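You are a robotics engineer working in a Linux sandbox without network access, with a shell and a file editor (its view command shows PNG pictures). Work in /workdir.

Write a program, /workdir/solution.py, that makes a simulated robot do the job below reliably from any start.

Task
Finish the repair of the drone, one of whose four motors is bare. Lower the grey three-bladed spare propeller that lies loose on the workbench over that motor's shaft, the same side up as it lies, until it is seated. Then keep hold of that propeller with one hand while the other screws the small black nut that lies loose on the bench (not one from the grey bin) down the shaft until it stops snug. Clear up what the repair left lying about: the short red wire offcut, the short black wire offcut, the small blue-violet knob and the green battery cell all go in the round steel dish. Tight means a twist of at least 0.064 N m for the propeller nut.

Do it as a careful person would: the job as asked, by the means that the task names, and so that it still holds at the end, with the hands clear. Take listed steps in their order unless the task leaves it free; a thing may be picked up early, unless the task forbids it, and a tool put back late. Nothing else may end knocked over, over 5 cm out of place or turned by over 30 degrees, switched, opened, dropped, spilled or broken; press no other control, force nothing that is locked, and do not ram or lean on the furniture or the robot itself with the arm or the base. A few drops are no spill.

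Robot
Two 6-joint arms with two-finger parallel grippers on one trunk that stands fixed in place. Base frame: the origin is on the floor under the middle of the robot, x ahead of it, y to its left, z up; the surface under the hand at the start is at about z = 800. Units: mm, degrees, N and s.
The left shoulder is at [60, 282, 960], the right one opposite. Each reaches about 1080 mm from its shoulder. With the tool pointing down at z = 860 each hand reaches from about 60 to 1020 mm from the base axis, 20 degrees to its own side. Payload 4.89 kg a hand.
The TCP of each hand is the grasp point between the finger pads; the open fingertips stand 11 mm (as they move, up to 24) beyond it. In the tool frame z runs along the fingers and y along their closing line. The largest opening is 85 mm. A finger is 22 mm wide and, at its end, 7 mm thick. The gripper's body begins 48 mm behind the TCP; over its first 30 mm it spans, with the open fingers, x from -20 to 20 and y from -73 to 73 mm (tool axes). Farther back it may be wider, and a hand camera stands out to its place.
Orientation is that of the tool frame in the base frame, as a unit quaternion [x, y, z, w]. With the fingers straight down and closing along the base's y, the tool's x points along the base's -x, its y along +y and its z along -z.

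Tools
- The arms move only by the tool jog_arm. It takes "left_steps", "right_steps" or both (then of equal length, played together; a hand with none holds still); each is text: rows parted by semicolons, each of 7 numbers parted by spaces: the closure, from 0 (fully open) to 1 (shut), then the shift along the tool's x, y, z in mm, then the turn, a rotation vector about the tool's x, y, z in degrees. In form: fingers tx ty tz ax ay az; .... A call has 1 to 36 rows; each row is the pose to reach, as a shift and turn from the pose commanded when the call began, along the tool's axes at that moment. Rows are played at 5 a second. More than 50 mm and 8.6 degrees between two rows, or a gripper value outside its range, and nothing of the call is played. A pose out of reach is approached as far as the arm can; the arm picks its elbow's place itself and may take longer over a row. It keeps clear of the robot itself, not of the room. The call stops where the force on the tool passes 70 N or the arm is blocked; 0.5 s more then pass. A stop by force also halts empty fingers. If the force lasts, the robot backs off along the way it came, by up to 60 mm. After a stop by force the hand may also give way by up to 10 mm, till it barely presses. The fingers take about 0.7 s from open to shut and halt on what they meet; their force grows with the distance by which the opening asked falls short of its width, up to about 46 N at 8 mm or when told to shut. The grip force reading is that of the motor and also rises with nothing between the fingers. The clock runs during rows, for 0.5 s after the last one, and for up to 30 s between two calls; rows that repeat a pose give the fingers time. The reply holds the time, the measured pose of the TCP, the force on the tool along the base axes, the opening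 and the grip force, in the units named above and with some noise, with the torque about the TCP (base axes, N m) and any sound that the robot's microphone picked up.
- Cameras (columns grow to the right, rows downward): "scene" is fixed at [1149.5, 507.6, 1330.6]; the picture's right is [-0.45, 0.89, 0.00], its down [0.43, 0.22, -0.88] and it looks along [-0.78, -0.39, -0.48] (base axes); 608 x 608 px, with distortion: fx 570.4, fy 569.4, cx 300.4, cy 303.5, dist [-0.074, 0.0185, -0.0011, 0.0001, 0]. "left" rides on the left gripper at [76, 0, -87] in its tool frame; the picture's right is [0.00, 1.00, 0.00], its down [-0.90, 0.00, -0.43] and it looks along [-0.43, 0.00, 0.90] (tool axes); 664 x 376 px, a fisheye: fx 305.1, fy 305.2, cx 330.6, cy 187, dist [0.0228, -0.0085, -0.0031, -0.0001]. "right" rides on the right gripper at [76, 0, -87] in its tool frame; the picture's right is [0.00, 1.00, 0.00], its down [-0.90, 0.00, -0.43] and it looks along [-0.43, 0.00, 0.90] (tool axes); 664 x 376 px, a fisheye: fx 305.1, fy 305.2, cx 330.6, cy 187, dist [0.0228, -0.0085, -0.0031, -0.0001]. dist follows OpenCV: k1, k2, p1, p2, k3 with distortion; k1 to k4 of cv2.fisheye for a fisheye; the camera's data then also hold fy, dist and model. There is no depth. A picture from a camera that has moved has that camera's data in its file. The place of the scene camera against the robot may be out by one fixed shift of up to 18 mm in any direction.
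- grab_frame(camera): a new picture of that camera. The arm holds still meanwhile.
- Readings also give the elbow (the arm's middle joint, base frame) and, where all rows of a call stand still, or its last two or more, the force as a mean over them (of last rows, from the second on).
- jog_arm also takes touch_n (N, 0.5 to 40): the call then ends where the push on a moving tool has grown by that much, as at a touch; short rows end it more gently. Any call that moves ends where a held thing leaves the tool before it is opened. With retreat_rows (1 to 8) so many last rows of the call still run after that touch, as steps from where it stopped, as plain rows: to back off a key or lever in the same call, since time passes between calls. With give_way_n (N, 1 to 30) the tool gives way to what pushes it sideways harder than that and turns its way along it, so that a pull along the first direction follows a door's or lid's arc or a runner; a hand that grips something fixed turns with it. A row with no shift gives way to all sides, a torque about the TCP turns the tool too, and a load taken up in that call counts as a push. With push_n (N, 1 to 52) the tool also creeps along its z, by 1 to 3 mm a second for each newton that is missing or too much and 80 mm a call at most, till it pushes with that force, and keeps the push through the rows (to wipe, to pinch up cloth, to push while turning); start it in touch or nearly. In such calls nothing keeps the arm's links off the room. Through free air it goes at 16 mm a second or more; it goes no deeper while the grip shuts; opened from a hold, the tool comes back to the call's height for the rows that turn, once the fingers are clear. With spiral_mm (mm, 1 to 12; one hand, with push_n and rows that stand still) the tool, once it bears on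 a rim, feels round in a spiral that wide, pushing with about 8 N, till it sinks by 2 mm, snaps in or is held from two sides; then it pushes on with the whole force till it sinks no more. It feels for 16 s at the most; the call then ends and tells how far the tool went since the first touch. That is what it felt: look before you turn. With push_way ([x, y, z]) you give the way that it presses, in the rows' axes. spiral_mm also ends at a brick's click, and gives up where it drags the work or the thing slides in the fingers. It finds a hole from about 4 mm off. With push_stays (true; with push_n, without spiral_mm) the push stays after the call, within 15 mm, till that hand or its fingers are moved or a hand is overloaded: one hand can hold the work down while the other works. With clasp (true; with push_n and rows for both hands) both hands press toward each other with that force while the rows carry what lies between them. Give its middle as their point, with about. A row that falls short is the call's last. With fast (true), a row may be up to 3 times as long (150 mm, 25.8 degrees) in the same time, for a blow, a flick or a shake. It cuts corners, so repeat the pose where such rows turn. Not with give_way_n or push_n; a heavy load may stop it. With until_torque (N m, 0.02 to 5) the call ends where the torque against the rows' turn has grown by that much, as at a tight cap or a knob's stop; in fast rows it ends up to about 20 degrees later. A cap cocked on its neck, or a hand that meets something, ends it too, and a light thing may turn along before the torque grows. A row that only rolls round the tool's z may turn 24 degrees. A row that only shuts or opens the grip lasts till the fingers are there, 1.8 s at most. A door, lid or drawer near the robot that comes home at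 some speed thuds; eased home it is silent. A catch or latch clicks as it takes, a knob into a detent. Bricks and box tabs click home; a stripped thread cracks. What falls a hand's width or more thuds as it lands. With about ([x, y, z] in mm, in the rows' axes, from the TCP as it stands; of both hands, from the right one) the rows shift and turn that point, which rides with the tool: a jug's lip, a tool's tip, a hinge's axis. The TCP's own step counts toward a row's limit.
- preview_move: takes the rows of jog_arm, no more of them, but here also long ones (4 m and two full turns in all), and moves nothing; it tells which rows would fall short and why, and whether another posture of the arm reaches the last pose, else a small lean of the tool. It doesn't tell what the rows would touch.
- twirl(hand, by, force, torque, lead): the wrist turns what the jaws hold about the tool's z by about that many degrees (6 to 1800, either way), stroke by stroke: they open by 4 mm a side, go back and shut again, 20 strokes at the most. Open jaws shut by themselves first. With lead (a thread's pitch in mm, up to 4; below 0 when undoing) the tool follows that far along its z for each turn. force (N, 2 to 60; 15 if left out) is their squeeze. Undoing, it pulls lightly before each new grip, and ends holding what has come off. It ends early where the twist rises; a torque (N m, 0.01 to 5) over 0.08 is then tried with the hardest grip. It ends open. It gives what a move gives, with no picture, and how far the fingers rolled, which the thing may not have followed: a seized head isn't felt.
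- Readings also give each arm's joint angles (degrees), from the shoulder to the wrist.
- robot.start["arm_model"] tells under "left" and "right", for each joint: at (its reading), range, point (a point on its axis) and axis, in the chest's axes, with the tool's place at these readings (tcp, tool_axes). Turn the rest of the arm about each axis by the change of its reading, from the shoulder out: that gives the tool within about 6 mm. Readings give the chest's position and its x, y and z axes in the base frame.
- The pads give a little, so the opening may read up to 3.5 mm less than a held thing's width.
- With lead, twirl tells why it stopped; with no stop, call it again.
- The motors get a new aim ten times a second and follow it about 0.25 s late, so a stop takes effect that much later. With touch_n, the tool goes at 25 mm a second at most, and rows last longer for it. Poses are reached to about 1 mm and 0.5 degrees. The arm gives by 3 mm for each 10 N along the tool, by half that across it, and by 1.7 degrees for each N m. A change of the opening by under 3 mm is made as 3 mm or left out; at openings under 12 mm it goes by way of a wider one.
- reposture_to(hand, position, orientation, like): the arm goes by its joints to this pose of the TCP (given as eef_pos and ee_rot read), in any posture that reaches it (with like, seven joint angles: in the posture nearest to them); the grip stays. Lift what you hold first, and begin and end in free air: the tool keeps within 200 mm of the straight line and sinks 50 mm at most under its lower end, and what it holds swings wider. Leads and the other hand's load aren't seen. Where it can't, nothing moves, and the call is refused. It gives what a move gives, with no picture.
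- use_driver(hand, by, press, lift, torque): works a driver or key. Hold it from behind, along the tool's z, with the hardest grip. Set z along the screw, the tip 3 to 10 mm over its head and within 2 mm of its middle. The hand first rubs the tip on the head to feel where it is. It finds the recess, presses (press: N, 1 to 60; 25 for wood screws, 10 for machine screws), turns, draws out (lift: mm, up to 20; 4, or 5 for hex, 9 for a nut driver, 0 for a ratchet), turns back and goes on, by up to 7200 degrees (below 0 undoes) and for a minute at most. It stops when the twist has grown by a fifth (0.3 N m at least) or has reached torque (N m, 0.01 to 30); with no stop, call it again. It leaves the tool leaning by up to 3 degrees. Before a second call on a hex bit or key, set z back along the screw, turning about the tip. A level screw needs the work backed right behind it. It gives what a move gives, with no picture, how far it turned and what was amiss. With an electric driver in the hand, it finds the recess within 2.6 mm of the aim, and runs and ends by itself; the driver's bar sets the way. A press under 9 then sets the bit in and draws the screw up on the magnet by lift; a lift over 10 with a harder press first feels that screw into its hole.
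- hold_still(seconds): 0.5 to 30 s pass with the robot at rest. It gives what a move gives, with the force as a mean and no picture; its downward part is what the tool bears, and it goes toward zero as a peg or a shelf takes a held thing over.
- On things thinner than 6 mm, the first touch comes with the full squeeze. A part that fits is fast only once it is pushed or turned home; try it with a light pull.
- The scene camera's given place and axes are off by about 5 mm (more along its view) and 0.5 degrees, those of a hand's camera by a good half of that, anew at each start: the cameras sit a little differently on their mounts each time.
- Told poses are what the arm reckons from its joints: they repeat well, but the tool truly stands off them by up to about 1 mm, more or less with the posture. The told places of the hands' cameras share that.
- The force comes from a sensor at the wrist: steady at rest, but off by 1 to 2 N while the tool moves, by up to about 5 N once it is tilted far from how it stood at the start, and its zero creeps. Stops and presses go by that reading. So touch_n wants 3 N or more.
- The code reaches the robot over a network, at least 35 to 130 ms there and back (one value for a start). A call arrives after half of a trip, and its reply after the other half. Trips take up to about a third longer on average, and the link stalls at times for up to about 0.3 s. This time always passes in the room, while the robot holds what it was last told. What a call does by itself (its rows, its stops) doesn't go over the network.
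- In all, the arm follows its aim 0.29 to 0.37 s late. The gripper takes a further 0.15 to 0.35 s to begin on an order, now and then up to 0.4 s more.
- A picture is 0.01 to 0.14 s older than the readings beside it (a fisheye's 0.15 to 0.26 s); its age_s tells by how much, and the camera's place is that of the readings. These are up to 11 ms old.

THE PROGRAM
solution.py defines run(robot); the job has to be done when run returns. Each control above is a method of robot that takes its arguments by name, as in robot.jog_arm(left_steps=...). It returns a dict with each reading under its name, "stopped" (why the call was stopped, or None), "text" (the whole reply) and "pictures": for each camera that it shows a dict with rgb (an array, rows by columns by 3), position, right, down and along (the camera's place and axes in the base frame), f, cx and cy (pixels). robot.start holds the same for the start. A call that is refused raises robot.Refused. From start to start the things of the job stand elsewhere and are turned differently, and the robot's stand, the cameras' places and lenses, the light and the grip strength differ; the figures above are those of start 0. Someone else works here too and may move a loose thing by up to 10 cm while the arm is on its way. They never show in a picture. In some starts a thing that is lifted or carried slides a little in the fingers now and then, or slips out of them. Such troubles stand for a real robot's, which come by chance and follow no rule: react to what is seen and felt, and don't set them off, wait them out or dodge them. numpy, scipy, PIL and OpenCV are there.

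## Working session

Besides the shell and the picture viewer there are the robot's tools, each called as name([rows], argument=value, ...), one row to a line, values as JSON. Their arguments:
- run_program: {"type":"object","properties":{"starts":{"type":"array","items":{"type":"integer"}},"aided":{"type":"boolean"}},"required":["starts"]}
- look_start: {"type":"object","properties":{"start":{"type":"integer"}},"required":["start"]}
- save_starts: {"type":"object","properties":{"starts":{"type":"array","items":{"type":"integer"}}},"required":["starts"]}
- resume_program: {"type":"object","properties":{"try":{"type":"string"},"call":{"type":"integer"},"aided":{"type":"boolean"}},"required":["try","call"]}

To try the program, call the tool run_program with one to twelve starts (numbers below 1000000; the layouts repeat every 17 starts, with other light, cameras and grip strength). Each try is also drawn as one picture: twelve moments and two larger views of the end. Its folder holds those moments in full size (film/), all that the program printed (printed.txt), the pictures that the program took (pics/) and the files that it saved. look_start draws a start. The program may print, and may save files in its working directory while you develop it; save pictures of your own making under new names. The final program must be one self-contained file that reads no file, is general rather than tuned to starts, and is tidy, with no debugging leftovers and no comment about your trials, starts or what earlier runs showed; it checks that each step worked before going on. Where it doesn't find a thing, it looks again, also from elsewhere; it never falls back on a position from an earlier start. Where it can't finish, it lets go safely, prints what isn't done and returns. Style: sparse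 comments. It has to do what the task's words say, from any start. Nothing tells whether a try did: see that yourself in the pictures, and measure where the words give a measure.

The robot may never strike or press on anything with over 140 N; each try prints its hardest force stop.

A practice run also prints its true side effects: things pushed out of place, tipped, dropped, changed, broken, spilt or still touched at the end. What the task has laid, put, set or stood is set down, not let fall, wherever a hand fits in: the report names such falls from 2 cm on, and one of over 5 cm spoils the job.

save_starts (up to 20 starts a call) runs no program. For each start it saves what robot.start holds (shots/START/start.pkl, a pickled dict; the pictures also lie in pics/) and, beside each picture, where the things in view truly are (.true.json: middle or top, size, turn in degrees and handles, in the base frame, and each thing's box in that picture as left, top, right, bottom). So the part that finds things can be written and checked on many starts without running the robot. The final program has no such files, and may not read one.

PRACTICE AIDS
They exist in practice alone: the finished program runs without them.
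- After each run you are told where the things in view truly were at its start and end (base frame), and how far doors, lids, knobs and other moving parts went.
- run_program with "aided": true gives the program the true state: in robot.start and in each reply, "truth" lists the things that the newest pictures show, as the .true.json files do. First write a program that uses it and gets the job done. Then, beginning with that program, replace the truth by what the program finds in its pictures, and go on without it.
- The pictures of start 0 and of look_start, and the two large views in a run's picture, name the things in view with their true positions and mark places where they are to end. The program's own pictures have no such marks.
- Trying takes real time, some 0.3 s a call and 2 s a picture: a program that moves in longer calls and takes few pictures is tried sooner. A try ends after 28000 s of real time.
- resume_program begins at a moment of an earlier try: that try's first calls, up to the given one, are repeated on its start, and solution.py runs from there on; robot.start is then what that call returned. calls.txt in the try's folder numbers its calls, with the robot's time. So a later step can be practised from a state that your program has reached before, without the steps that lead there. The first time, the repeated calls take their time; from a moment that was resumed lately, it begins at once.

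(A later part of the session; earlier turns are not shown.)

```bash
cd /workdir; cat src/c_move.py; cat src/z_dev.py; cat src/build.sh; cat dev/ed.py; cat dev/lg.sh; cat dev/crop.py
```

```text
# ---------------------------------------------------------------- moving

SHOULDERS = {'left': np.array([60.0, 282.0, 960.0]), 'right': np.array([60.0, -282.0, 960.0])}
CRUISE = BENCH + 160
TWIST_LIMIT = 150


def finger_reach(opening):
    return float(np.interp(opening, [0, 13, 25, 40, 60, 85], [24.5, 24.7, 24.3, 23.1, 19.2, 11.0]))


def hand_points(opening):
    """Points on the outside of the gripper and its camera, in the tool frame."""
    tip, pad, knuckle = finger_reach(opening), opening / 2, 63 + opening / 8
    points = [(x, y, z) for x, z in ((70, -92), (90, -81), (101, -104), (-55, -80)) for y in (-15, 15)]
    for z in (tip, 12, 0, -10, -18, -35, -52, -68, -85):
        wide = np.interp(-z, [10, 18, 68], [pad + 8, pad + 32, knuckle])
        thick = np.interp(-z, [10, 18, 35], [11, 14, 19])
        across = np.linspace(pad, wide, 2 if z > -18 else 4)
        points += [(x, side * y, z) for x in (-thick, 0, thick) for side in (-1, 1) for y in across]
    return np.array(points, float)


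def drawn_back(place, axes, lift):
    """The place that lies back along the fingers and so much higher."""
    return place + axes[:, 2] * lift / axes[2, 2]


class Hand:
    def __init__(self, robot, side, readings):
        self.robot, self.side, self.readings = robot, side, readings
        self.mount = np.zeros(6)
        self.calibrated = False
        self.overviews = []
        self.width = 85.0
        self.held_width = None
        self.taken_at = None
        self.snapped = False

    @property
    def place(self):
        return np.array(self.readings[self.side + '_eef_pos'], float)

    @property
    def axes(self):
        return Rotation.from_quat(self.readings[self.side + '_ee_rot']).as_matrix()

    @property
    def opening(self):
        return float(self.readings[self.side + '_opening'])

    @property
    def force(self):
        return np.array(self.readings[self.side + '_force'], float)

    def facing(self, place):
        return bearing(place - SHOULDERS[self.side])

    def twist(self, place, axes):
        """How far the wrist is rolled from the middle of its range."""
        return wrap(bearing(axes[:, 1]) - 90 - self.facing(place))

    def look(self):
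        return View(self.robot.grab_frame(camera=self.side)['pictures'][self.side], self.mount)

    def use(self, tool, **arguments):
        reply = tool(**arguments)
        self.readings.update(reply)
        self.snapped |= any(line.startswith('heard') and 'snap' in line for line in reply['text'].splitlines())
        return reply['stopped']

    def play(self, poses, **options):
        """Runs through poses in the base frame; tells why the call was stopped, if it was."""
        place, axes = self.place, self.axes
        rows = [[1 - self.width / 85, *(axes.T @ (p - place)),
                 *Rotation.from_matrix(axes.T @ a).as_rotvec(degrees=True)] for p, a in poses]
        steps = ';'.join(' '.join(f'{value:.3f}' for value in row) for row in rows)
        stopped = self.use(self.robot.jog_arm, **{self.side + '_steps': steps}, **options)
        if self.held_width is not None and self.opening < 0.4 * self.held_width:
            self.held_width = None
            raise Slipped('it slipped out of the fingers')
        return stopped

    def route(self, start, goal, pace=45, turn=8):
        """Poses on the straight way between two poses, rolling the way that the wrist can."""
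        yaws = [self.facing(place) + self.twist(place, axes) for place, axes in (start, goal)]
        leans = [Rotation.from_euler('z', -yaw, degrees=True) * Rotation.from_matrix(axes)
                 for yaw, (_, axes) in zip(yaws, (start, goal))]
        way, swing = goal[0] - start[0], yaws[1] - yaws[0]
        tip = (leans[1] * leans[0].inv()).as_rotvec(degrees=True)
        count = int(np.ceil(max(np.linalg.norm(way) / pace, np.linalg.norm([swing, *tip]) / turn, 1)))
        return [(start[0] + share * way,
                 (Rotation.from_euler('z', yaws[0] + share * swing, degrees=True)
                  * Rotation.from_rotvec(share * tip, degrees=True) * leans[0]).as_matrix())
                for share in np.arange(1, count + 1) / count]

    def reach(self, place, axes=None, pace=45, **options):
        """Goes straight to a pose, until a stop; tells why it stopped, if it did."""
        goal = place, self.axes if axes is None else axes
        turn, most, rest = (18, 9, 2) if options.get('fast') else (8, 20, 1)
        while True:
            poses = self.route((self.place, self.axes), goal, pace, turn)
            if len(poses) <= most:
                return self.play(poses + poses[-1:] * rest, **options)
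            stopped = self.play(poses[:most], **options)
            if stopped:
                return stopped
            if np.linalg.norm(self.place - poses[most - 1][0]) > 15:
                raise Trouble('the arm cannot follow')

    def go(self, place, axes=None, pace=45, **options):
        stopped = self.reach(place, axes, pace, **options)
        if np.linalg.norm(self.place - place) > (3 if stopped else 12):
            raise Trouble(f'the {self.side} hand did not get there ({stopped or "out of reach"})')

    def nudge(self, shift, rows=3):
        self.play([(self.place + shift, self.axes)] * rows)

    def settle(self, place, axes, within, point=(0, 0, 0)):
        """Brings a point of the tool to a place, each time from above, to take up the joints' play."""
        for gain in (1.0, 0.6, 0.5, 0.5):
            error = place - self.place - self.axes @ point
            if np.hypot(*error[:2]) < within and abs(error[2]) < 1:
                return
            self.play([(self.place + gain * error + lift * UP, axes) for lift in (4, 4, 2, 0, 0)])

    def rise(self):
        """Draws back along the fingers to the travelling height."""
        if self.place[2] < CRUISE - 5:
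            self.go(drawn_back(self.place, self.axes, CRUISE - self.place[2]), pace=25)

    def travel(self, place, axes):
        """Goes over everything on the bench, and comes down along the fingers."""
        self.rise()
        above = drawn_back(place, axes, max(CRUISE - place[2], 0))
        if self.held_width is None:
            self.go(above, axes, pace=65, fast=True)
        else:
            self.go(above, axes, pace=35)
        if place[2] < CRUISE - 1:
            self.go(place, axes, pace=15)

    def park(self):
        self.travel(np.array([400.0, np.copysign(450, SHOULDERS[self.side][1]), BENCH + 260]), pointing_down())

    def open(self, width):
        self.width, self.held_width = width, None
        self.nudge(0, rows=2)

    def grasp(self, least, most):
        self.width = 0.0
        self.nudge(0)
        if not least < self.opening < most:
            self.open(self.opening + 14)
            raise Trouble('the fingers did not close on it')
        self.held_width, self.taken_at = self.opening, (self.place, self.axes)

    def set_down(self, place, axes):
        """Lowers what is held until it is at the place or touches, and lets go."""
        self.reach(place + 6 * UP, axes, pace=5, touch_n=7)
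        if self.place[2] < place[2] + 9:
            self.reach(place, axes, pace=1.5, touch_n=5)
        if self.place[2] > place[2] + 14:
            raise Trouble('something is in the way')
        self.open(self.opening + 8)

    def back_off(self):
        """Puts back what is carried, lets go of anything else and gets clear."""
        if self.held_width is not None:
            place, axes = self.taken_at
            self.travel(place - 40 * axes[:, 2], axes)
            self.set_down(place + 0.5 * UP, axes)
        elif self.opening > self.width + 2:
            self.open(min(self.opening + 14, 85))
        self.rise()

    def calibrate(self, marks):
        """Fits the camera's mount so that all marks, (view, place), stand on one upright line."""
        pixels = [view.pixel(place) for view, place in marks]

        def misfit(x):
            errors = [View(view.picture, x[:6]).pixel(at_height(x[6:], place[2])) - uv
                      for (view, place), uv in zip(marks, pixels)]
            return np.concatenate([np.ravel(errors) / 0.4, x[:3] / 2.0, x[3:6] / 0.25])

        start = np.r_[self.mount, np.mean([place[:2] for _, place in marks], 0)]
        fit = optimize.least_squares(misfit, start, loss='soft_l1', f_scale=2.0)
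        self.mount, self.calibrated = fit.x[:6], True
        return fit.x[6:]


# ==== DEV TAIL
import time as _t, functools as _f, traceback as _tb
np.set_printoptions(precision=2, suppress=True, linewidth=200)
_S = {'n': 0, 'truth': [], 'clock': 0}
def _short(x):
    if isinstance(x, Sighting): return f'S({x.place} a{x.angle:.0f} s{x.score:.2f})'
    if isinstance(x, np.ndarray):
        if x.shape == (3, 3): return f'yaw{wrap(bearing(x[:,1])-90):.0f}/lean{np.degrees(np.arcsin(x[2,0])):.0f}'
        return str(x) if x.size < 9 else 'arr'
    if isinstance(x, (tuple, list)): return '(' + ','.join(_short(i) for i in x[:6]) + ')'
    if isinstance(x, (float, np.floating)): return f'{x:.2f}'
    if isinstance(x, (str, int, bool, np.bool_, type(None))): return str(x)
    return '_'
_print = print
def _log(*a):
    with open('log.txt', 'a') as f: _print(f"[{_S['n']} {_S['clock']:.0f}s]", *a, file=f)
def print(*a): _log('PRINT', *a); _print(f"[{_S['n']}]", *a)
def _trace(owner, name, args=True):
    fn = owner[name] if isinstance(owner, dict) else getattr(owner, name)
    @_f.wraps(fn)
    def w(*a, **k):
        r = fn(*a, **k); _log(name, _short([x for x in a if isinstance(x, str)]) if args else '', '->', _short(r)); return r
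    owner.__setitem__(name, w) if isinstance(owner, dict) else setattr(owner, name, w)
for _n in ('find_spokes', 'find_rotor', 'find_dish', 'find_hub', 'find_shaft_top', 'nut_in_fingers'): _trace(globals(), _n)
for _n in ('agreed', 'roomiest', 'aim_hub', 'aim_nut', 'lower_onto_shaft', 'lies_in_dish', 'attempt', 'nut_is_on_shaft'): _trace(Job, _n)
_cal = Hand.calibrate
def _c(self, marks):
    r = _cal(self, marks)
    e = [View(v.picture, self.mount).pixel(at_height(r, p[2])) - v.pixel(p) for v, p in marks]
    _log('calibrate', self.side, self.mount, r, 'n', len(marks), 'res', np.abs(e).max().round(2)); return r
Hand.calibrate = _c
_crowd = Job.crowding
def _cr(self, *a, **k):
    r = _crowd(self, *a, **k); _log('crowding min/median/max', _short((r.min(), np.median(r), r.max()))); return r
Job.crowding = _cr
class _Robot:
    def __init__(s, r): s.r = r; s.start = r.start; s.Refused = r.Refused
    def __getattr__(s, name):
        def call(**k):
            r = getattr(s.r, name)(**k); _S['n'] += 1; _S['clock'] = r.get('clock', _S['clock'])
            if r.get('truth') and name == 'grab_frame':
                t = [(q['name'][-9:], *[round(c) for c in q['centre']], q.get('yaw'), q.get('tilt')) for q in r['truth']
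                     if any(w in q['name'] for w in ('spare', 'offcut', 'control knob', 'lithium', 'dish', 'propeller'))]
                new = [q for q in t if q not in _S['truth']]; _S['truth'] += new
                if new: _log('TRUTH', new)
            if name != 'grab_frame':
                h = k.get('hand') or ('left' if 'left_steps' in k else 'right')
                ex = [l for l in r['text'].split('\n') if l and not l.startswith(('left', 'right', 'chest', 'clock'))]
                opt = {a: b for a, b in k.items() if not a.endswith('steps') and a not in ('push_way', 'hand')}
                opt.pop('fast', 0)
                if ex or opt or r[h + '_eef_pos'][2] < 925:
                    _log(' ', h[0], opt or '', r[h + '_eef_pos'], 'F', r[h + '_force'], 'op', r[h + '_opening'], *ex)
            return r
        return call
def run(robot):
    t0 = _t.time(); Job(_Robot(robot)).run(); print('real', round(_t.time() - t0), 'cpu', round(_t.process_time()), 'clock', _S['clock'])
cd /workdir
if [ "$1" = final ]; then cat src/a_head.py src/b_see.py src/c_move.py src/d_job.py > solution.py
else cat src/a_head.py src/b_see.py src/c_move.py src/d_job.py src/z_dev.py $1 > solution.py; fi
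python3 -c "import solution" && rm -rf __pycache__
def sub(fn, a, b):
    s=open(fn).read(); assert s.count(a)==1,(fn,s.count(a),a); open(fn,'w').write(s.replace(a,b))
def between(fn, a, b, new):
    s=open(fn).read(); i=s.index(a); j=s.index(b,i); open(fn,'w').write(s[:i]+new+s[j:])
A,B,C,D,Z=['/workdir/src/'+n+'.py' for n in('a_head','b_see','c_move','d_job','z_dev')]
# usage: lg.sh run from to
awk -v a=$2 -v b=$3 '{n=substr($1,2)+0; if(n>=a&&n<=b)print}' /workdir/runs/$1/log.txt | grep -v "find_spokes\|crowding" | sed "s/the force on the tool changed.*/TOUCH/; s/stopped in row [0-9]* (\(left\|right\) hand)://; s/{'touch_n': \([0-9]*\)}/t\1/; s/{'by': 1080.*0.8}/twirl/; s/; the commanded.*//" | cut -c1-${4:-190}
import sys,glob,json,numpy as np,cv2
sys.path.insert(0,'/workdir/dev')
from lab import load
from sol import *
def pics(run,side=None):
    return sorted(glob.glob(f'/workdir/runs/{run}/pics/*_{side or "*t"}.png'))
def crops(run,side,P,half,px=200,near=160,lo=0,hi=9999):
    out=[]
    for fn in pics(run,side):
        k=int(fn.split('/')[-1].split('_')[0]); p=load(fn)
        if lo<=k<=hi and apart(p['position'],P)<near:
            v=View(p,np.zeros(6)); u=v.pixel(np.array(P,float)); s=half*305/np.linalg.norm(v.origin-P)
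            if not(0<u[0]<664 and 0<u[1]<376): continue
            M=np.array([[px/2/s,0,px/2-u[0]*px/2/s],[0,px/2/s,px/2-u[1]*px/2/s]])
            im=cv2.warpAffine(p['rgb'],M,(px,px),flags=cv2.INTER_CUBIC)[...,::-1].copy()
            cv2.putText(im,str(k),(2,14),0,.5,(0,0,255),1); out.append(im)
    return out
def sheet(ims,fn,n=6):
    ims=ims+[ims[0]*0]*(-len(ims)%n); cv2.imwrite('/workdir/v/'+fn,np.vstack([np.hstack(ims[i:i+n]) for i in range(0,len(ims),n)]))
```

```bash
cd /workdir; cat src/d_job.py
```

```text
# ---------------------------------------------------------------- the job

OVERVIEWS = {'left': [(400, 340, 290), (730, 60, 220)],
             'right': [(710, -170, 250), (560, -130, 260), (370, -170, 260)]}
LOOKOUTS = list(itertools.product((250, 420, 590, 760), (-380, -130, 120, 370)))
THREAD_PITCH = 0.8
THREAD_TURNS = 6
TIGHT = 0.12

# The opening to come with, the fingertips' height and the openings that mean a hold.
Grip = namedtuple('Grip', 'width tips least most')
GRIPS = {
    'nut': Grip(20, 2.7, 6, 9.8),
    'red wire': Grip(22, 0.0, 2.5, 9),
    'black wire': Grip(22, 0.0, 2.5, 9),
    'knob': Grip(36, 3.0, 11, 24),
    'cell': Grip(33, 3.0, 14, 21),
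}
# Where each leftover goes: x and y from the dish's middle, and the way it is to lie.
SLOTS = {'red wire': (-7, 22, 90), 'black wire': (-7, -22, 90), 'knob': (-29, 0, 0), 'cell': (22, 0, 90)}
Rod = namedtuple('Rod', 'start end radius')


def blades(rotor):
    return [Rod(rotor.place, rotor.place + 84 * heading(rotor.angle + turn), 10) for turn in (0, 120, 240)]


def distance_to_line(points, start, end):
    way = end - start
    share = np.clip((points - start) @ way / (way @ way + 1e-9), 0, 1)
    return np.linalg.norm(points - start - share[..., None] * way, axis=-1)


def hub_axes(blade):
    """The tool leans so that its fingers' corners fit between the blades' roots."""
    return pointing_down(blade + 166, 30)


def hub_grip(hub, blade):
    axes = hub_axes(blade)
    corner = at_height(hub, BENCH + 1.5) + heading(blade - 14)
    return corner + 11 * axes[:, 0] - finger_reach(13) * axes[:, 2], axes


def blade_grip(shaft, blade):
    """From the blade's tip, one finger over it and one under it, rolled to its pitch."""
    out = heading(blade)
    normal = np.sin(np.radians(20)) * heading(blade + 90) + np.cos(np.radians(20)) * UP
    sin, cos = np.sin(np.radians(50)), np.cos(np.radians(50))
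    x, z = cos * out - sin * normal, -sin * out - cos * normal
    return at_height(shaft, MOTOR_TOP + 6.7) + 56 * out + 11 * x - 12 * z, np.array([x, np.cross(z, x), z]).T


class Job:
    def __init__(self, robot):
        self.robot = robot
        readings = dict(robot.start)
        self.left, self.right = Hand(robot, 'left', readings), Hand(robot, 'right', readings)
        self.last_seen = {}
        self.lifted = set()
        self.rods = []
        self.nut_turns = 0.0
        self.shaft = self.rotor = self.dish = None

    # ------------------------------------------------------------ finding

    @property
    def overviews(self):
        return self.left.overviews + self.right.overviews

    def survey(self):
        self.right.park()
        for hand in (self.left, self.right):
            hand.overviews = []
            for x, y, height in OVERVIEWS[hand.side]:
                hand.travel(np.array([x, y, BENCH + height], float), pointing_down())
                hand.overviews.append(hand.look())
            hand.park()
        rotors = [find_rotor([view], view.centre + [50, 0, 0], 170, MOTOR_TOP + 6) for view in self.overviews[1:3]]
        self.rods = blades(max(rotors, key=lambda rotor: rotor.score))

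    def candidates(self, views, name):
        """What may be the named thing in these views, the likeliest first."""
        if name in KINDS:
            found = [thing for view in views for thing in view.things(name)]
        else:
            found = [spot(view, name, view.centre, 0.65 * view.half) for view in views]
        found = [thing for thing in found if thing and self.workable(name, thing.place)]
        found.sort(key=lambda thing: apart(thing.place, self.shaft) if name == 'nut' else -thing.score)
        return [thing.place for thing in found]

    def workable(self, name, place):
        if name in SLOTS and apart(place, self.dish) < DISH_RADIUS:
            return False
        return 200 < place[0] < 900 and abs(place[1]) < (560 if name == 'propeller' else 480)

    def guesses(self, hand, name):
        """Places to look at: where it last was, what the overviews show, then a search of the bench."""
        if name in self.last_seen:
            yield self.last_seen[name]
        yield from self.candidates(self.overviews if name in KINDS else hand.overviews, name)[:5]
        middle = self.last_seen.get(name, hand.place)
        for x, y in [middle[:2], *sorted(LOOKOUTS, key=lambda lookout: apart(lookout, middle))]:
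            if abs(y - SHOULDERS[hand.side][1]) < 560:
                hand.travel(np.array([x, y, BENCH + 250]), pointing_down())
                yield from self.candidates([hand.look()], name)[:2]

    def view_of(self, hand, place, twist=0, back=0, height=CRUISE):
        yaw = hand.facing(place) + twist
        hand.width = 85.0
        hand.travel(at_height(place - back * heading(yaw), height), pointing_down(yaw))
        return hand.look()

    def locate(self, hand, name):
        """Finds a thing and looks at it from all round; gives it with the views."""
        tried = []
        for guess in self.guesses(hand, name):
            if sum(apart(guess, place) < 25 for place in tried) >= 2:
                continue
            tried.append(guess)
            views = [self.view_of(hand, guess, 60 * (sum(apart(guess, place) < 25 for place in tried) - 1))]
            first = spot(views[0], name, guess, 120)
            if first and self.workable(name, first.place):
                marks = self.look_round(hand, name, first.place, views)
                if len(marks) >= 2:
                    return self.agreed(hand, name, marks), [View(view.picture, hand.mount) for view in views]
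        raise Trouble('it is nowhere to be seen')

    def look_round(self, hand, name, place, views):
        marks = [(views[0], spot(views[0], name, place, 8))]
        for twist in (120, -120, -60, 60):
            if len(views) >= 3 and sum(thing is not None for _, thing in marks) >= 2:
                break
            views.append(self.view_of(hand, place, twist, 45))
            marks.append((views[-1], spot(views[-1], name, place, 10 if hand.calibrated else 16)))
        return [(view, thing) for view, thing in marks if thing]

    def agreed(self, hand, name, marks):
        places = np.array([thing.place for _, thing in marks])
        if name == 'propeller':
            places = np.array([find_hub(view, at_height(thing.place, BENCH + HUB_HEIGHT), 5).place
                               for view, thing in marks])
        place = places.mean(0)
        if not hand.calibrated and len(marks) >= 3:
            place[:2] = hand.calibrate([(view, thing.place) for view, thing in marks])
        period = 120 if name == 'propeller' else 180
        turns = sum(np.exp(2j * np.pi * thing.angle / period) for _, thing in marks)
        self.last_seen[name] = place
        return Sighting(place, np.angle(turns) * period / (2 * np.pi), len(marks))

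    # ------------------------------------------------------------ keeping clear

    def crowding(self, points, views):
        """A cost for points that come near anything; the last axis but one is summed over."""
        room = np.max([points[..., 2] - TALLEST, *(view.room(points) for view in views)], 0)
        from_above = np.max([room, *(view.room(points) for view in self.overviews)], 0)
        room = np.where(points[..., 2] > BENCH + 30, from_above, room)
        known = np.full(room.shape, 50.0)
        if self.dish is not None:
            section = np.stack([np.linalg.norm(points[..., :2] - self.dish[:2], axis=-1), points[..., 2]], -1)
            room[section[..., 0] < DISH_RADIUS + 15] = 50
            known = distance_to_line(section, np.array([FLOOR_RADIUS, DISH_FLOOR]), np.array([DISH_RADIUS, DISH_RIM]))
        for rod in self.rods:
            known = np.minimum(known, distance_to_line(points, rod.start, rod.end) - rod.radius)
        return (np.clip(6 - room, 0, 12) ** 2 + 5 * np.clip(7 - known, 0, None) ** 2).sum(-1)

    def roomiest(self, hand, options, width, views):
        """The best of (place, axes, cost) for coming down along the fingers."""
        shape = hand_points(width)
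        shape = np.concatenate([shape, shape[shape[:, 2] < -17] - [0, 0, 25]])
        options = [option for option in options if abs(hand.twist(*option[:2])) <= TWIST_LIMIT]
        costs = self.crowding(np.array([place + shape @ axes.T for place, axes, _ in options]), views)
        return options[int(np.argmin(costs + [option[2] for option in options]))][:2]

    # ------------------------------------------------------------ picking up

    def grips(self, hand, name, thing):
        """Ways to take a small thing. A bent wire is taken by one of its straight halves."""
        grip = GRIPS[name]
        if name in ('nut', 'knob'):
            ways = [(hand.facing(thing.place) + twist, 0, 0, abs(twist) / 10) for twist in range(-135, 136, 15)]
        else:
            leans, shifts = ((0,), (0,)) if name == 'cell' else ((0, 15, 30), (-13, 13))
            ways = [(thing.angle + turn + skew, lean, shift, 6 * abs(skew) + 3 * lean)
                    for turn in (0, 180) for skew in (0, -15, 15) for lean in leans for shift in shifts]
        for yaw, lean, shift, cost in ways:
            axes = pointing_down(yaw, lean)
            aim = at_height(thing.place, BENCH + grip.tips) + shift * heading(thing.angle)
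            if lean:
                aim += 11 * axes[:, 0] + 4 * heading(yaw)
            yield aim - finger_reach(grip.least) * axes[:, 2], axes, cost + abs(hand.twist(aim, axes)) / 20

    def come_down(self, hand, place, axes, within):
        hand.go(place - 8 * axes[:, 2], axes, pace=5, touch_n=8)
        hand.go(place + 3.5 * UP, axes, pace=3, touch_n=8)
        hand.settle(place + 3.5 * UP, axes, within)

    def take(self, hand, name):
        """Picks a small thing off the bench; gives its sighting and the views of it."""
        thing, views = self.locate(hand, name)
        grip = GRIPS[name]
        place, axes = self.roomiest(hand, self.grips(hand, name, thing), grip.width, views)
        hand.width = grip.width
        hand.travel(place - 50 * axes[:, 2], axes)
        view = hand.look()
        now = spot(view, name, thing.place, 120)
        if apart(now.place, thing.place) > 6 if now else view.room(thing.place[None])[0] > 15:
            self.last_seen[name] = (now or thing).place
            raise Trouble('it has been moved')
        self.come_down(hand, place, axes, 0.7 if name == 'nut' else 2.0)
        if grip.tips:
            hand.go(place, axes, pace=1.5, touch_n=6)
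        elif hand.reach(place - 4 * UP, axes, pace=1, touch_n=4) and hand.place[2] > place[2] + 1.4:
            hand.reach(place - 3 * UP, axes, pace=1, touch_n=4)
        hand.grasp(grip.least, grip.most)
        self.lifted.add(name)
        hand.go(drawn_back(place, axes, 45), axes, pace=8)
        return thing, views

    # ------------------------------------------------------------ the propeller

    def find_shaft(self):
        motor, views = self.locate(self.left, 'motor')
        views += [self.view_of(self.left, motor.place, twist, 0, BENCH + 125) for twist in (-90, 0, 90)]
        marks = []
        for view in views:
            spokes = spot(view, 'motor', motor.place, 6)
            if spokes:
                top = find_shaft_top(view, spokes.place, 3)
                marks += [(view, spokes.place)] + [(view, top.place)] * (top.score > 0.25)
        if len(marks) < 5:
            raise Trouble('the bare motor is not clear to see')
        self.shaft = at_height(self.left.calibrate(marks), SHAFT_TOP)

    def take_propeller(self):
        """Gives where the top of the hub is in the tool frame."""
        hand = self.left
        propeller, views = self.locate(hand, 'propeller')
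        options = [hub_grip(propeller.place, propeller.angle + turn) for turn in (0, 120, 240)]
        options = [(place, axes, abs(wrap(bearing(axes[:, 1]) - 210)) / 10) for place, axes in options]
        place, axes = self.roomiest(hand, options, 26, views)
        hand.width = 26
        hand.travel(place - 50 * axes[:, 2], axes)
        hub = find_hub(hand.look(), propeller.place, 6)
        if hub.score < 0.25 or apart(hub.place, propeller.place) > 2.5:
            raise Trouble('it has been moved')
        self.come_down(hand, place, axes, 0.6)
        hand.go(place, axes, pace=1.5, touch_n=6)
        hand.grasp(11, 15)
        self.lifted.add('propeller')
        hub = hand.axes.T @ (propeller.place - hand.place) * [1, 0, 1]
        hand.go(hand.place + 35 * UP, axes, pace=6)
        return hub

    def beside_shaft(self, axes):
        return self.shaft - 45 * heading(bearing(axes[:, 0]) - 35) + (HUB_HEIGHT + 10) * UP

    def aim_hub(self, hub, axes):
        """Holds the hub beside the shaft and measures both in one picture."""
        hand = self.left
        hand.go(self.beside_shaft(axes) - axes @ hub, axes, pace=15)
        view = hand.look()
        seen = find_hub(view, hand.place + hand.axes @ hub, 7, faint=10)
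        motor = spot(view, 'motor', self.shaft, 10)
        if seen.score < 0.2:
            raise Trouble('the hub has shifted in the fingers')
        if not motor:
            self.shaft = None
            raise Trouble('the motor is not where it was')
        self.shaft = at_height(motor.place, SHAFT_TOP)
        return hand.axes.T @ (seen.place - hand.place)

    def lower_onto_shaft(self, foot, axes, depth, least):
        """Lowers a held bore, whose foot is a point of the tool, over the shaft; tells if it went on."""
        hand = self.left

        def sunk():
            return SHAFT_TOP - (hand.place + hand.axes @ foot)[2]

        hand.go(self.shaft + 7 * UP - axes @ foot, axes, pace=10)
        hand.settle(self.shaft + 3 * UP, axes, 0.35, foot)
        hand.reach(hand.place - (depth - sunk()) * UP, axes, pace=1, touch_n=6)
        for feel in ({}, {'spiral_mm': 3}):
            if sunk() < least:
                hand.play([(hand.place, hand.axes)] * 6, push_n=8, push_way=(hand.axes.T @ -UP).tolist(), **feel)
        if sunk() < least:
            hand.go(hand.place + 12 * UP, axes, pace=5)
            return False
        return True

    def press_until_snap(self, rest, most):
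        hand = self.left
        for _ in range(12):
            if hand.snapped or hand.force[2] - rest > most:
                break
            hand.nudge(-2.6 * UP, rows=2)
        hand.nudge(0.45 * max(hand.force[2] - rest, 0) * UP)

    def press_hub(self):
        """Pushes the hub home with the fingertips on either side of the shaft."""
        hand = self.left
        axes = pointing_down(hand.facing(self.shaft))
        hand.width = 8.0
        hand.travel(self.shaft + (finger_reach(8) + 7) * UP, axes)
        hand.settle(self.shaft + (finger_reach(8) + 3) * UP, axes, 0.6)
        rest = hand.force[2]
        hand.reach(hand.place - 14 * UP, axes, pace=1.5, touch_n=6)
        self.press_until_snap(rest, 48)
        hand.rise()

    def put_on_propeller(self):
        hand = self.left
        hub = self.take_propeller()
        axes = hub_axes(bearing(SHOULDERS['right'] - self.shaft) + 120)
        hand.go(at_height(hand.place, CRUISE), pace=20)
        hand.go(at_height(self.beside_shaft(axes), CRUISE), axes, pace=35)
        rest, hand.snapped = hand.force[2], False
        for _ in range(3):
            hub = self.aim_hub(hub, axes)
            if self.lower_onto_shaft(hub - HUB_HEIGHT * axes.T @ UP, axes, 16, 5):
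                break
        else:
            raise Trouble('the hub does not go over the shaft')
        hand.held_width = None
        self.press_until_snap(rest, 28)
        self.shaft = at_height(hand.place + hand.axes @ hub, SHAFT_TOP)
        hand.open(26)
        hand.go(hand.place + 40 * UP, pace=10)

    def mounted_propeller(self):
        views = [self.view_of(self.left, self.shaft, twist) for twist in (90, 0)]
        rotor = find_rotor(views, self.shaft, 8, MOTOR_TOP + 5.5, 1.0)
        if rotor.score < 0.25:
            return None
        tops = [find_shaft_top(view, rotor.place, 3) for view in views]
        self.shaft = np.mean([top.place for top in tops if top.score > 0.25] or [self.shaft], 0)
        return rotor

    def fit_propeller(self):
        if self.shaft is None:
            self.find_shaft()
        if 'propeller' not in self.lifted or not self.mounted_propeller():
            self.put_on_propeller()
        if not self.left.snapped:
            self.press_hub()
        self.rotor = self.mounted_propeller()
        if not self.rotor:
            raise Trouble('the propeller is not on the motor')
        self.rods += blades(self.rotor)
        if not self.left.snapped:
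            print('The propeller is on the shaft, but was not heard to snap home.')

    # ------------------------------------------------------------ the nut

    def hold_propeller(self):
        hand = self.right
        towards = bearing(SHOULDERS['right'] - self.shaft)
        place, axes = blade_grip(self.shaft, towards + wrap(self.rotor.angle - towards, 120))
        self.rotor = None
        hand.width = 40
        hand.travel(place - 40 * axes[:, 2], axes)
        hand.go(place, axes, pace=8)
        hand.width = 11
        hand.nudge(0, rows=4)
        if hand.opening < 12.5:
            raise Trouble('the blade is not between the fingers')

    def let_go_of_propeller(self):
        hand = self.right
        if hand.place[2] < CRUISE - 5:
            hand.open(40)
        hand.park()

    def aim_nut(self, depth, axes):
        """Holds the nut over the shaft and measures both in one picture; gives the nut's foot in the tool."""
        hand = self.left
        hand.travel(at_height(self.shaft, BENCH + 150), axes)
        view = hand.look()
        top = find_shaft_top(view, self.shaft, 3)
        if top.score > 0.25:
            self.shaft = top.place
        offset, clearness = nut_in_fingers(view, hand.place, hand.axes, depth - 3.5)
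        if clearness > 0.15 and abs(offset) > 2.5:
            raise Trouble('the nut has shifted in the fingers')
        return np.array([offset if clearness > 0.15 else 0.0, 0.0, depth])

    def put_on_nut(self, axes):
        hand = self.left
        self.take(hand, 'nut')
        depth, self.nut_turns = hand.taken_at[0][2] - BENCH, 0.0
        hand.travel(at_height(self.shaft + [0, 100, 0], CRUISE), axes)
        self.hold_propeller()
        if not any(self.lower_onto_shaft(self.aim_nut(depth, axes), axes, 7, 2.8) for _ in range(3)):
            raise Trouble('the nut does not go over the shaft')

    def nut_is_on_shaft(self, axes):
        hand = self.left
        hand.width = 20
        hand.travel(self.shaft + (finger_reach(9) + 6) * UP, axes)
        hand.go(self.shaft + (finger_reach(9) - 4) * UP, axes, pace=2, touch_n=6)
        hand.open(0)
        width = hand.opening
        hand.open(16)
        return width > 6.5

    def turn_nut(self, degrees):
        """Tells whether the nut came to a stop."""
        hand = self.left
        hand.held_width, hand.width = None, 14.0
        stopped = hand.use(self.robot.twirl, hand='left', by=degrees, force=20, torque=TIGHT,
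                           lead=float(np.copysign(THREAD_PITCH, degrees)))
        self.nut_turns += np.copysign(hand.readings['fingers rolled'], degrees) / 360
        if stopped and 'twist' not in stopped:
            raise Trouble(stopped)
        return bool(stopped)

    def screw_down(self):
        hand = self.left
        place, eased = hand.place, False
        for _ in range(6):
            if self.turn_nut(1080):
                if eased or self.nut_turns > THREAD_TURNS - 1.5:
                    return
                self.turn_nut(-270)
                eased = True
            to_go = THREAD_PITCH * np.clip(THREAD_TURNS - self.nut_turns, 0, THREAD_TURNS)
            hand.go(at_height(place, MOTOR_TOP + HUB_HEIGHT + to_go + finger_reach(9) + 2.5))
        raise Trouble('the nut does not get tight')

    def fit_nut(self):
        axes = pointing_down(bearing(SHOULDERS['right'] - self.shaft) + 95)
        self.rotor = self.rotor or self.mounted_propeller()
        if not self.rotor:
            raise Trouble('the propeller is not on the motor')
        if 'nut' in self.lifted and self.nut_is_on_shaft(axes):
            self.hold_propeller()
        else:
            self.put_on_nut(axes)
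        self.screw_down()
        self.left.rise()
        self.let_go_of_propeller()

    # ------------------------------------------------------------ clearing up

    def placings(self, name, middle):
        """Poses of the loaded right hand that put the thing's middle near its slot in the dish."""
        hand = self.right
        lean = np.degrees(np.arcsin(hand.taken_at[1][2, 0]))
        x, y, direction = SLOTS[name]
        for share, turn, skew in itertools.product((1, 0.8, 0.5), (0, 180), (0, -15, 15, -45, 45, 90)):
            axes = pointing_down(direction + turn + skew, lean)
            place = at_height(self.dish + [share * x, share * y, 0], DISH_FLOOR + KINDS[name].height) - axes @ middle
            roll = abs(hand.twist(place, axes) - hand.twist(hand.place, hand.axes))
            yield place, axes, 300 * (1 - share) + 3 * abs(skew) + roll / 20

    def carry(self, place, axes, views):
        """Takes what the right hand holds to over a pose, low and over bare bench where it can."""
        hand = self.right
        shape = np.concatenate([hand_points(hand.opening), [(x, 0, 24) for x in (-35, -20, 20, 35)]])
        for lift, detour in [*itertools.product((0, 25), (0, -60, 60, -120, 120)), (65, 0)]:
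            start = drawn_back(hand.place, hand.axes, lift), hand.axes
            goal = drawn_back(place, axes, max(start[0][2] - place[2], 35)), axes
            direct = hand.route(start, goal, 10)
            halfway, half_turned = direct[len(direct) // 2]
            halfway = halfway + detour * heading(bearing(goal[0] - start[0]) + 90), half_turned
            poses = hand.route(start, halfway, 10) + hand.route(halfway, goal, 10)
            if self.crowding(np.array([p + shape @ a.T for p, a in poses]), views).max() < 20:
                break
        for pose in [start] * (lift > 0) + [halfway] * (detour != 0) + [goal]:
            hand.go(*pose, pace=25)

    def follow_dish(self, view):
        """Tells whether the dish still stands where it did, and keeps track of it."""
        dish = find_dish(view, self.dish, 110)
        if dish.score < 0.27:
            self.dish = None
            raise Trouble('the dish is not where it was')
        stayed = apart(dish.place, self.dish) < 5
        if not stayed:
            self.dish = self.last_seen['dish'] = dish.place
        return stayed

    def lies_in_dish(self, name):
        kind = KINDS[name]
        for twist in (0, 120):
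            view = self.view_of(self.right, self.dish, twist)
            self.follow_dish(view)
            x, y = square(view.half + 1e-6, view.step)
            middle = view.slide(at_height(self.dish, DISH_FLOOR + kind.height), BENCH) - view.centre
            mask = view.colours[kind.colour]
            if kind.colour == 'dark':
                light = view.tint.mean(2)
                mask = mask & (light < 0.65 * cv2.morphologyEx(light, cv2.MORPH_CLOSE, disc(5 / view.step)))
            mask = mask & (np.hypot(x - middle[0], y - middle[1]) < FLOOR_RADIUS)
            if patches(mask, 0.6 * kind.length[0] * kind.thickness[0] / view.step ** 2).any():
                return True
        return False

    def clear_away(self, name):
        hand = self.right
        if self.dish is None:
            self.dish = self.locate(hand, 'dish')[0].place
        if name in self.lifted and self.lies_in_dish(name):
            return
        thing, views = self.take(hand, name)
        middle = hand.taken_at[1].T @ (thing.place - hand.taken_at[0]) * [1, 0, 1]
        for _ in range(3):
            place, axes = self.roomiest(hand, self.placings(name, middle), hand.opening + 8, views)
            self.carry(place, axes, views)
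            views.append(hand.look())
            if self.follow_dish(views[-1]):
                break
        else:
            raise Trouble('the dish is not clear to see')
        hand.set_down(place, axes)
        if not self.lies_in_dish(name):
            raise Trouble('it is not in the dish')

    # ------------------------------------------------------------ the whole

    def attempt(self, title, step, name=None, tries=6):
        for _ in range(tries):
            try:
                step()
                return True
            except (Trouble, self.robot.Refused) as trouble:
                print(f'{title}: {trouble}')
                if isinstance(trouble, Slipped):
                    self.last_seen[name] = (self.right if name in SLOTS else self.left).place
                self.get_clear(name)
        print(f'NOT DONE: {title}')
        return False

    def get_clear(self, name):
        for _ in range(2):
            try:
                if name == 'nut':
                    if self.left.held_width is None:
                        self.left.back_off()
                    self.left.rise()
                    self.let_go_of_propeller()
                self.left.back_off()
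                self.right.back_off()
                return
            except (Trouble, self.robot.Refused) as trouble:
                print(f'getting clear: {trouble}')

    def run(self):
        self.attempt('look over the bench', self.survey)
        if self.attempt('fit the propeller', self.fit_propeller, 'propeller'):
            self.attempt('screw down the nut', self.fit_nut, 'nut')
        else:
            print('NOT DONE: screw down the nut')
        self.attempt('move the left hand away', self.left.park)
        for name in SLOTS:
            self.attempt(f'put the {name} in the dish', lambda: self.clear_away(name), name)
        self.attempt('move the right hand away', self.right.park)


def run(robot):
    Job(robot).run()
```

```bash
cd /workdir; ls runs | tail -20; ls dev; cat dev/lab.py
```

```text
017_start1
017_start5
018_start1
018_start29
018_start5
019_start2
019_start3
019_start7
019_start8
020_start0
021_start10
021_start11
021_start12
021_start13
021_start14
021_start15
021_start16
021_start4
021_start6
021_start9
base.py
cam.py
crop.py
det.py
e1.py
e10.py
e11.py
e12.py
e13.py
e14.py
e15.py
e2.py
e3.py
e4.py
e5.py
e6.py
e7.py
e8.py
e9.py
ed.py
lab.py
last.sh
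lg.sh
m1.py
m2.py
m3.py
m4.py
m5.py
mont.py
s1.py
s2.py
s3.py
s4.py
s5.py
sheet.py
sheet2.py
sol.py
sol_old.py
t1.py
t2.py
t3.py
t4.py
t5.py
t6.py
x.py
zoom.py
import json,glob,collections,numpy as np,pickle
def labels():
    L=collections.defaultdict(dict)
    for n in range(37):
        for c in('scene','left','right'):
            for t in json.load(open(f'/workdir/shots/{n}/pics/000_{c}.true.json'))['things']:
                L[n%17][(t['name'],tuple(t['centre']))]=t
    out={}
    for l in range(17):
        g=lambda w,f=lambda c:c[2]<820:sorted([(k[1],t.get('yaw')) for k,t in L[l].items() if w in k[0] and f(k[1])],key=lambda a:-a[0][1])
        w=g('offcut'); out[l]={'red wire':w[0],'black wire':w[-1],'knob':g('control knob')[0],'cell':g('lithium')[-1],'dish':g('dish')[0],'prop':g('spare')[0],'motor':(g('drone motor',lambda c:c[1]>-30) or [None])[0]}
    return out
def load(fn):
    import cv2
    p=json.load(open(fn[:-4]+'.json')); p['rgb']=cv2.imread(fn)[...,::-1].copy(); return p
```

```bash
cd /workdir; for s in 4 9 12 14 16 10 11 13 15 6; do echo "== $s"; grep -n "calibrate left\|aim_hub\|spiral\|lower_onto\|aim_nut" runs/021_start$s/log.txt | cut -c1-330 | head -9; done
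```

```text
== 4
14:[20 38s] calibrate left [ 1.58 -0.17  0.14  0.01  0.12 -0.07] [701.58 -23.29] n 3 res 0.19
30:[31 52s] calibrate left [ 2.06  1.2  -1.77  0.37  0.03 -0.07] [701.48 -23.12] n 12 res 0.52
54:[51 106s] aim_hub () -> [-9.93  0.96 18.41]
59:[56 130s]   l {'push_n': 8, 'spiral_mm': 3} [701.2, -20.5, 897.6] F [-0.8, -1.3, 0.7] op 12.9 the left tool went since the first touch: [0.1, 2.2, -14.1] stopped in row 6 (left hand): it sank and bears again, or is held from two sides; the commanded pose is now the measured one
60:[56 130s] lower_onto_shaft () -> True
89:[94 192s] aim_nut () -> [ 0.2  0.  27.1]
95:[99 202s] lower_onto_shaft () -> True
== 9
14:[20 39s] calibrate left [-2.06  3.58  2.96 -0.08 -0.09 -0.05] [702.32 -22.71] n 3 res 0.38
31:[31 53s] calibrate left [-0.68  3.14  2.92 -0.21 -0.43 -0.14] [702.28 -22.75] n 12 res 0.65
88:[81 190s] aim_hub () -> [-9.74 -0.64 17.71]
96:[89 220s]   l {'push_n': 8, 'spiral_mm': 3} [700.9, -21.1, 897.5] F [0.5, -1.4, 2.8] op 12.9 the left tool went since the first touch: [-0.1, 2.0, -14.1] stopped in row 6 (left hand): it sank and bears again, or is held from two sides; the commanded pose is now the measured one
97:[89 220s] lower_onto_shaft () -> True
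124:[125 283s] aim_nut () -> [ 1.3  0.  28.1]
128:[128 290s] lower_onto_shaft () -> True
== 12
13:[20 38s] calibrate left [ 0.94  0.76  2.94  0.04  0.06 -0.01] [701.09  27.19] n 3 res 0.34
28:[31 52s] calibrate left [ 0.08  0.55  3.7  -0.06  0.32 -0.02] [701.23  27.31] n 12 res 0.59
53:[51 106s] aim_hub () -> [-10.52   0.13  17.61]
60:[58 132s]   l {'push_n': 8, 'spiral_mm': 3} [701.5, 29.2, 897.4] F [-0.3, 0.2, 1.2] op 13.0 the left tool went since the first touch: [0.6, 2.2, -14.0] stopped in row 6 (left hand): it sank and bears again, or is held from two sides; the commanded pose is now the measured one
61:[58 132s] lower_onto_shaft () -> True
90:[96 194s] aim_nut () -> [ 0.7  0.  27.3]
97:[102 205s] lower_onto_shaft () -> True
== 14
14:[20 40s] calibrate left [ 0.58  1.17  1.35 -0.02  0.02  0.05] [702.61 -22.67] n 3 res 0.23
29:[31 55s] calibrate left [ 0.74  0.35  1.63 -0.25 -0.01  0.08] [702.64 -22.56] n 12 res 0.57
53:[52 114s] aim_hub () -> [-9.81 -0.18 18.02]
61:[60 134s]   l {'push_n': 8, 'spiral_mm': 3} [702.5, -19.0, 898.4] F [-0.2, -0.3, 2.1] op 13.3 the left tool went since the first touch: [0.4, 3.7, -13.8] stopped in row 6 (left hand): it sank and bears again, or is held from two sides; the commanded pose is now the measured one
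62:[60 134s] lower_onto_shaft () -> True
93:[101 206s] aim_nut () -> [-1.1  0.  27.3]
100:[107 218s] lower_onto_shaft () -> True
== 16
12:[20 39s] calibrate left [-0.14 -0.99 -0.54  0.03 -0.01  0.01] [752.48  78.18] n 3 res 0.1
29:[31 54s] calibrate left [-0.85 -2.5  -1.45 -0.36  0.17 -0.07] [752.32  77.96] n 12 res 1.25
55:[51 109s] aim_hub () -> [-9.78 -0.58 17.33]
63:[59 139s]   l {'push_n': 8, 'spiral_mm': 3} [750.5, 78.3, 897.6] F [1.6, 1.2, -0.1] op 12.7 the left tool went since the first touch: [-1.0, 1.1, -14.0] stopped in row 6 (left hand): it sank and bears again, or is held from two sides; the commanded pose is now the measured one
64:[59 139s] lower_onto_shaft () -> True
93:[97 204s] aim_nut () -> [-0.1  0.  28. ]
97:[100 211s] lower_onto_shaft () -> True
125:[139 298s] aim_nut () -> [-2.1  0.  27.6]
130:[144 311s]   l {'push_n': 8, 'spiral_mm': 3} [750.8, 78.0, 902.2] F [0.5, 0.5, 1.3] op 9.3 the left tool went since the first touch: [0.3, -2.1, -7.6] stopped in row 6 (left hand): it sank and bears again, or is held from two sides; the commanded pose is now the measured one
== 10
13:[20 38s] calibrate left [-1.55  1.24 -0.35 -0.07 -0.04 -0.09] [752.26  27.06] n 3 res 0.3
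28:[31 52s] calibrate left [-0.71  0.62 -1.06 -0.23 -0.24 -0.35] [752.13  26.94] n 12 res 1.09
52:[52 110s] aim_hub () -> [-9.57 -0.16 18.28]
58:[57 122s] lower_onto_shaft () -> True
85:[93 182s] aim_nut () -> [-0.1  0.  27.3]
92:[99 194s] lower_onto_shaft () -> True
== 11
13:[20 39s] calibrate left [-1.43 -0.34  0.66  0.04 -0.03 -0.07] [752.03  27.19] n 3 res 0.29
27:[31 52s] calibrate left [-0.46 -0.64 -0.94 -0.02 -0.26 -0.32] [751.79  27.06] n 12 res 0.75
52:[53 110s] aim_hub () -> [-9.65  0.03 18.55]
57:[57 121s] lower_onto_shaft () -> True
85:[94 183s] aim_nut () -> [-0.4  0.  27. ]
92:[100 195s] lower_onto_shaft () -> True
== 13
12:[21 40s] calibrate left [-0.54 -0.59 -1.25 -0.01  0.01 -0.06] [801.79  27.42] n 3 res 0.31
26:[32 54s] calibrate left [-0.96 -1.67 -5.04 -0.23  0.15 -0.11] [801.49  27.74] n 12 res 0.89
52:[53 111s] aim_hub () -> [-10.02  -0.24  18.12]
57:[57 122s] lower_onto_shaft () -> True
100:[111 207s] aim_nut () -> [-0.3  0.  27.1]
104:[114 214s] lower_onto_shaft () -> True
== 15
13:[20 38s] calibrate left [-0.94 -0.04  0.68  0.03 -0.05  0.01] [702.52  27.83] n 3 res 0.09
28:[31 52s] calibrate left [-1.05 -0.7  -0.86 -0.13 -0.01 -0.15] [702.34  27.93] n 12 res 0.77
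52:[52 108s] aim_hub () -> [-10.14  -0.04  18.17]
59:[58 122s] lower_onto_shaft () -> True
86:[94 183s] aim_nut () -> [-0.5  0.  28. ]
91:[98 191s] lower_onto_shaft () -> True
== 6
13:[20 39s] calibrate left [ 0.04  2.9  -2.88 -0.22 -0.02  0.06] [752.02  27.3 ] n 3 res 0.38
28:[31 53s] calibrate left [-0.01  3.02 -5.46 -0.18  0.03  0.05] [751.78  27.35] n 12 res 0.7
54:[51 109s] aim_hub () -> [-9.81 -0.62 18.02]
59:[55 120s] lower_onto_shaft () -> True
88:[93 184s] aim_nut () -> [-0.7  0.  27.4]
94:[98 194s] lower_onto_shaft () -> True
```

```bash
cd /workdir; n=$(grep "aim_hub" runs/021_start14/log.txt | head -1 | sed 's/^\[\([0-9]*\).*/\1/'); awk -v a=$((n-16)) -v b=$((n+22)) '{n=substr($1,2)+0; if(n>=a&&n<=b)print}' runs/021_start14/log.txt | cut -c1-260
```

```text
[36 74s] find_rotor () -> S([470.48 333.64 805.  ] a25 s0.62)
[39 83s] find_rotor () -> S([469.59 336.33 805.  ] a26 s0.45)
[39 83s] find_hub () -> S([468.36 335.24 808.  ] a0 s0.52)
[39 83s] find_hub () -> S([469.12 334.82 808.  ] a0 s0.41)
[39 83s] find_hub () -> S([469.41 335.84 808.  ] a0 s0.35)
[39 83s] agreed (propeller) -> S([468.96 335.3  808.  ] a26 s3.00)
[39 83s] crowding min/median/max (560.13,573.28,586.43)
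[39 83s] roomiest () -> ([470.18 333.94 828.39],yaw-48/lean30)
[41 94s]   l  [487.3, 314.7, 871.3] F [0.3, -0.9, 0.2] op 26.2
[42 94s] find_hub () -> S([468.96 335.09 808.  ] a0 s0.58)
[43 97s]   l {'touch_n': 8} [472.8, 331.3, 835.3] F [0.1, -0.2, -0.7] op 26.2
[44 98s]   l {'touch_n': 8} [470.3, 333.8, 832.2] F [0.8, -0.3, -0.2] op 26.2
[45 100s]   l {'touch_n': 6} [470.3, 333.6, 828.2] F [0.8, 0.2, 0.1] op 26.2
[46 102s]   l  [470.4, 333.6, 828.5] F [1.1, 0.2, 0.6] op 13.3
[47 104s]   l  [470.0, 333.7, 863.2] F [-0.1, -0.4, -0.5] op 13.3
[51 114s]   l  [699.2, 24.5, 923.0] F [-0.3, -0.3, 1.1] op 13.3
[52 114s] TRUTH [('propeller', 715, 23, 899, 63.0, 1)]
[52 114s] find_hub () -> S([699.6   24.23 902.48] a0 s0.71)
[52 114s] find_spokes () -> S([702.06 -23.13 867.5 ] a57 s0.54)
[52 114s] aim_hub () -> [-9.81 -0.18 18.02]
[53 116s]   l  [701.1, -23.5, 920.0] F [0.5, -0.4, 0.0] op 13.3
[54 118s]   l  [702.2, -22.3, 916.6] F [0.2, -1.1, 0.6] op 13.3
[55 120s]   l  [702.0, -23.2, 916.1] F [0.2, -0.6, 1.0] op 13.3
[56 122s]   l  [700.9, -22.8, 916.4] F [0.2, -0.4, 0.3] op 13.3
[57 124s]   l  [701.8, -23.1, 916.2] F [-0.2, -0.8, 0.9] op 13.3
[58 126s]   l {'touch_n': 6} [702.0, -23.0, 912.0] F [0.1, 0.1, 1.4] op 13.3 stopped in row 9 (left hand): the force on the tool changed by as much as was asked; the commanded pose now lies on the row's line, as far along as the tool got
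[59 128s]   l {'push_n': 8} [702.0, -22.9, 912.0] F [-0.6, -0.1, 6.7] op 13.3
[60 134s]   l {'push_n': 8, 'spiral_mm': 3} [702.5, -19.0, 898.4] F [-0.2, -0.3, 2.1] op 13.3 the left tool went since the first touch: [0.4, 3.7, -13.8] stopped in row 6 (left hand): it sank and bears again, or is held from two sides; the commanded pose is no
[60 134s] lower_onto_shaft () -> True
[61 135s]   l  [702.5, -19.1, 898.3] F [0.0, -0.6, 6.7] op 13.3
[62 136s]   l  [702.5, -19.1, 898.3] F [-0.6, -0.6, 10.6] op 13.3
[63 137s]   l  [702.5, -19.1, 898.2] F [-1.4, -0.3, 15.9] op 13.3
[64 138s]   l  [702.5, -19.1, 898.1] F [-1.8, -0.2, 19.3] op 13.3
[65 140s]   l  [702.4, -19.1, 898.0] F [-3.0, 0.2, 24.8] op 13.3
[66 141s]   l  [701.7, -19.1, 896.8] F [-5.0, 1.3, 26.3] op 13.3 heard: snap
[67 142s]   l  [702.0, -19.2, 896.9] F [-3.3, 0.1, 7.1] op 12.9
[68 144s]   l  [702.0, -19.2, 896.9] F [0.1, -0.2, 0.9] op 25.9
[72 150s] TRUTH [('propeller', 718, -21, 873, 63.0, 0), ('eller nut', 650, -207, 879, 180.0, 0), ('propeller', 641, -194, 873, 180.0, 0)]
[74 152s] find_rotor () -> S([703.54 -19.58 873.  ] a82 s0.38)
[74 152s] find_shaft_top () -> S([703.16 -20.33 884.5 ] a0 s0.62)
[74 152s] find_shaft_top () -> S([702.77 -19.83 884.5 ] a0 s0.48)
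[74 152s] attempt (fit the propeller,propeller) -> True
```

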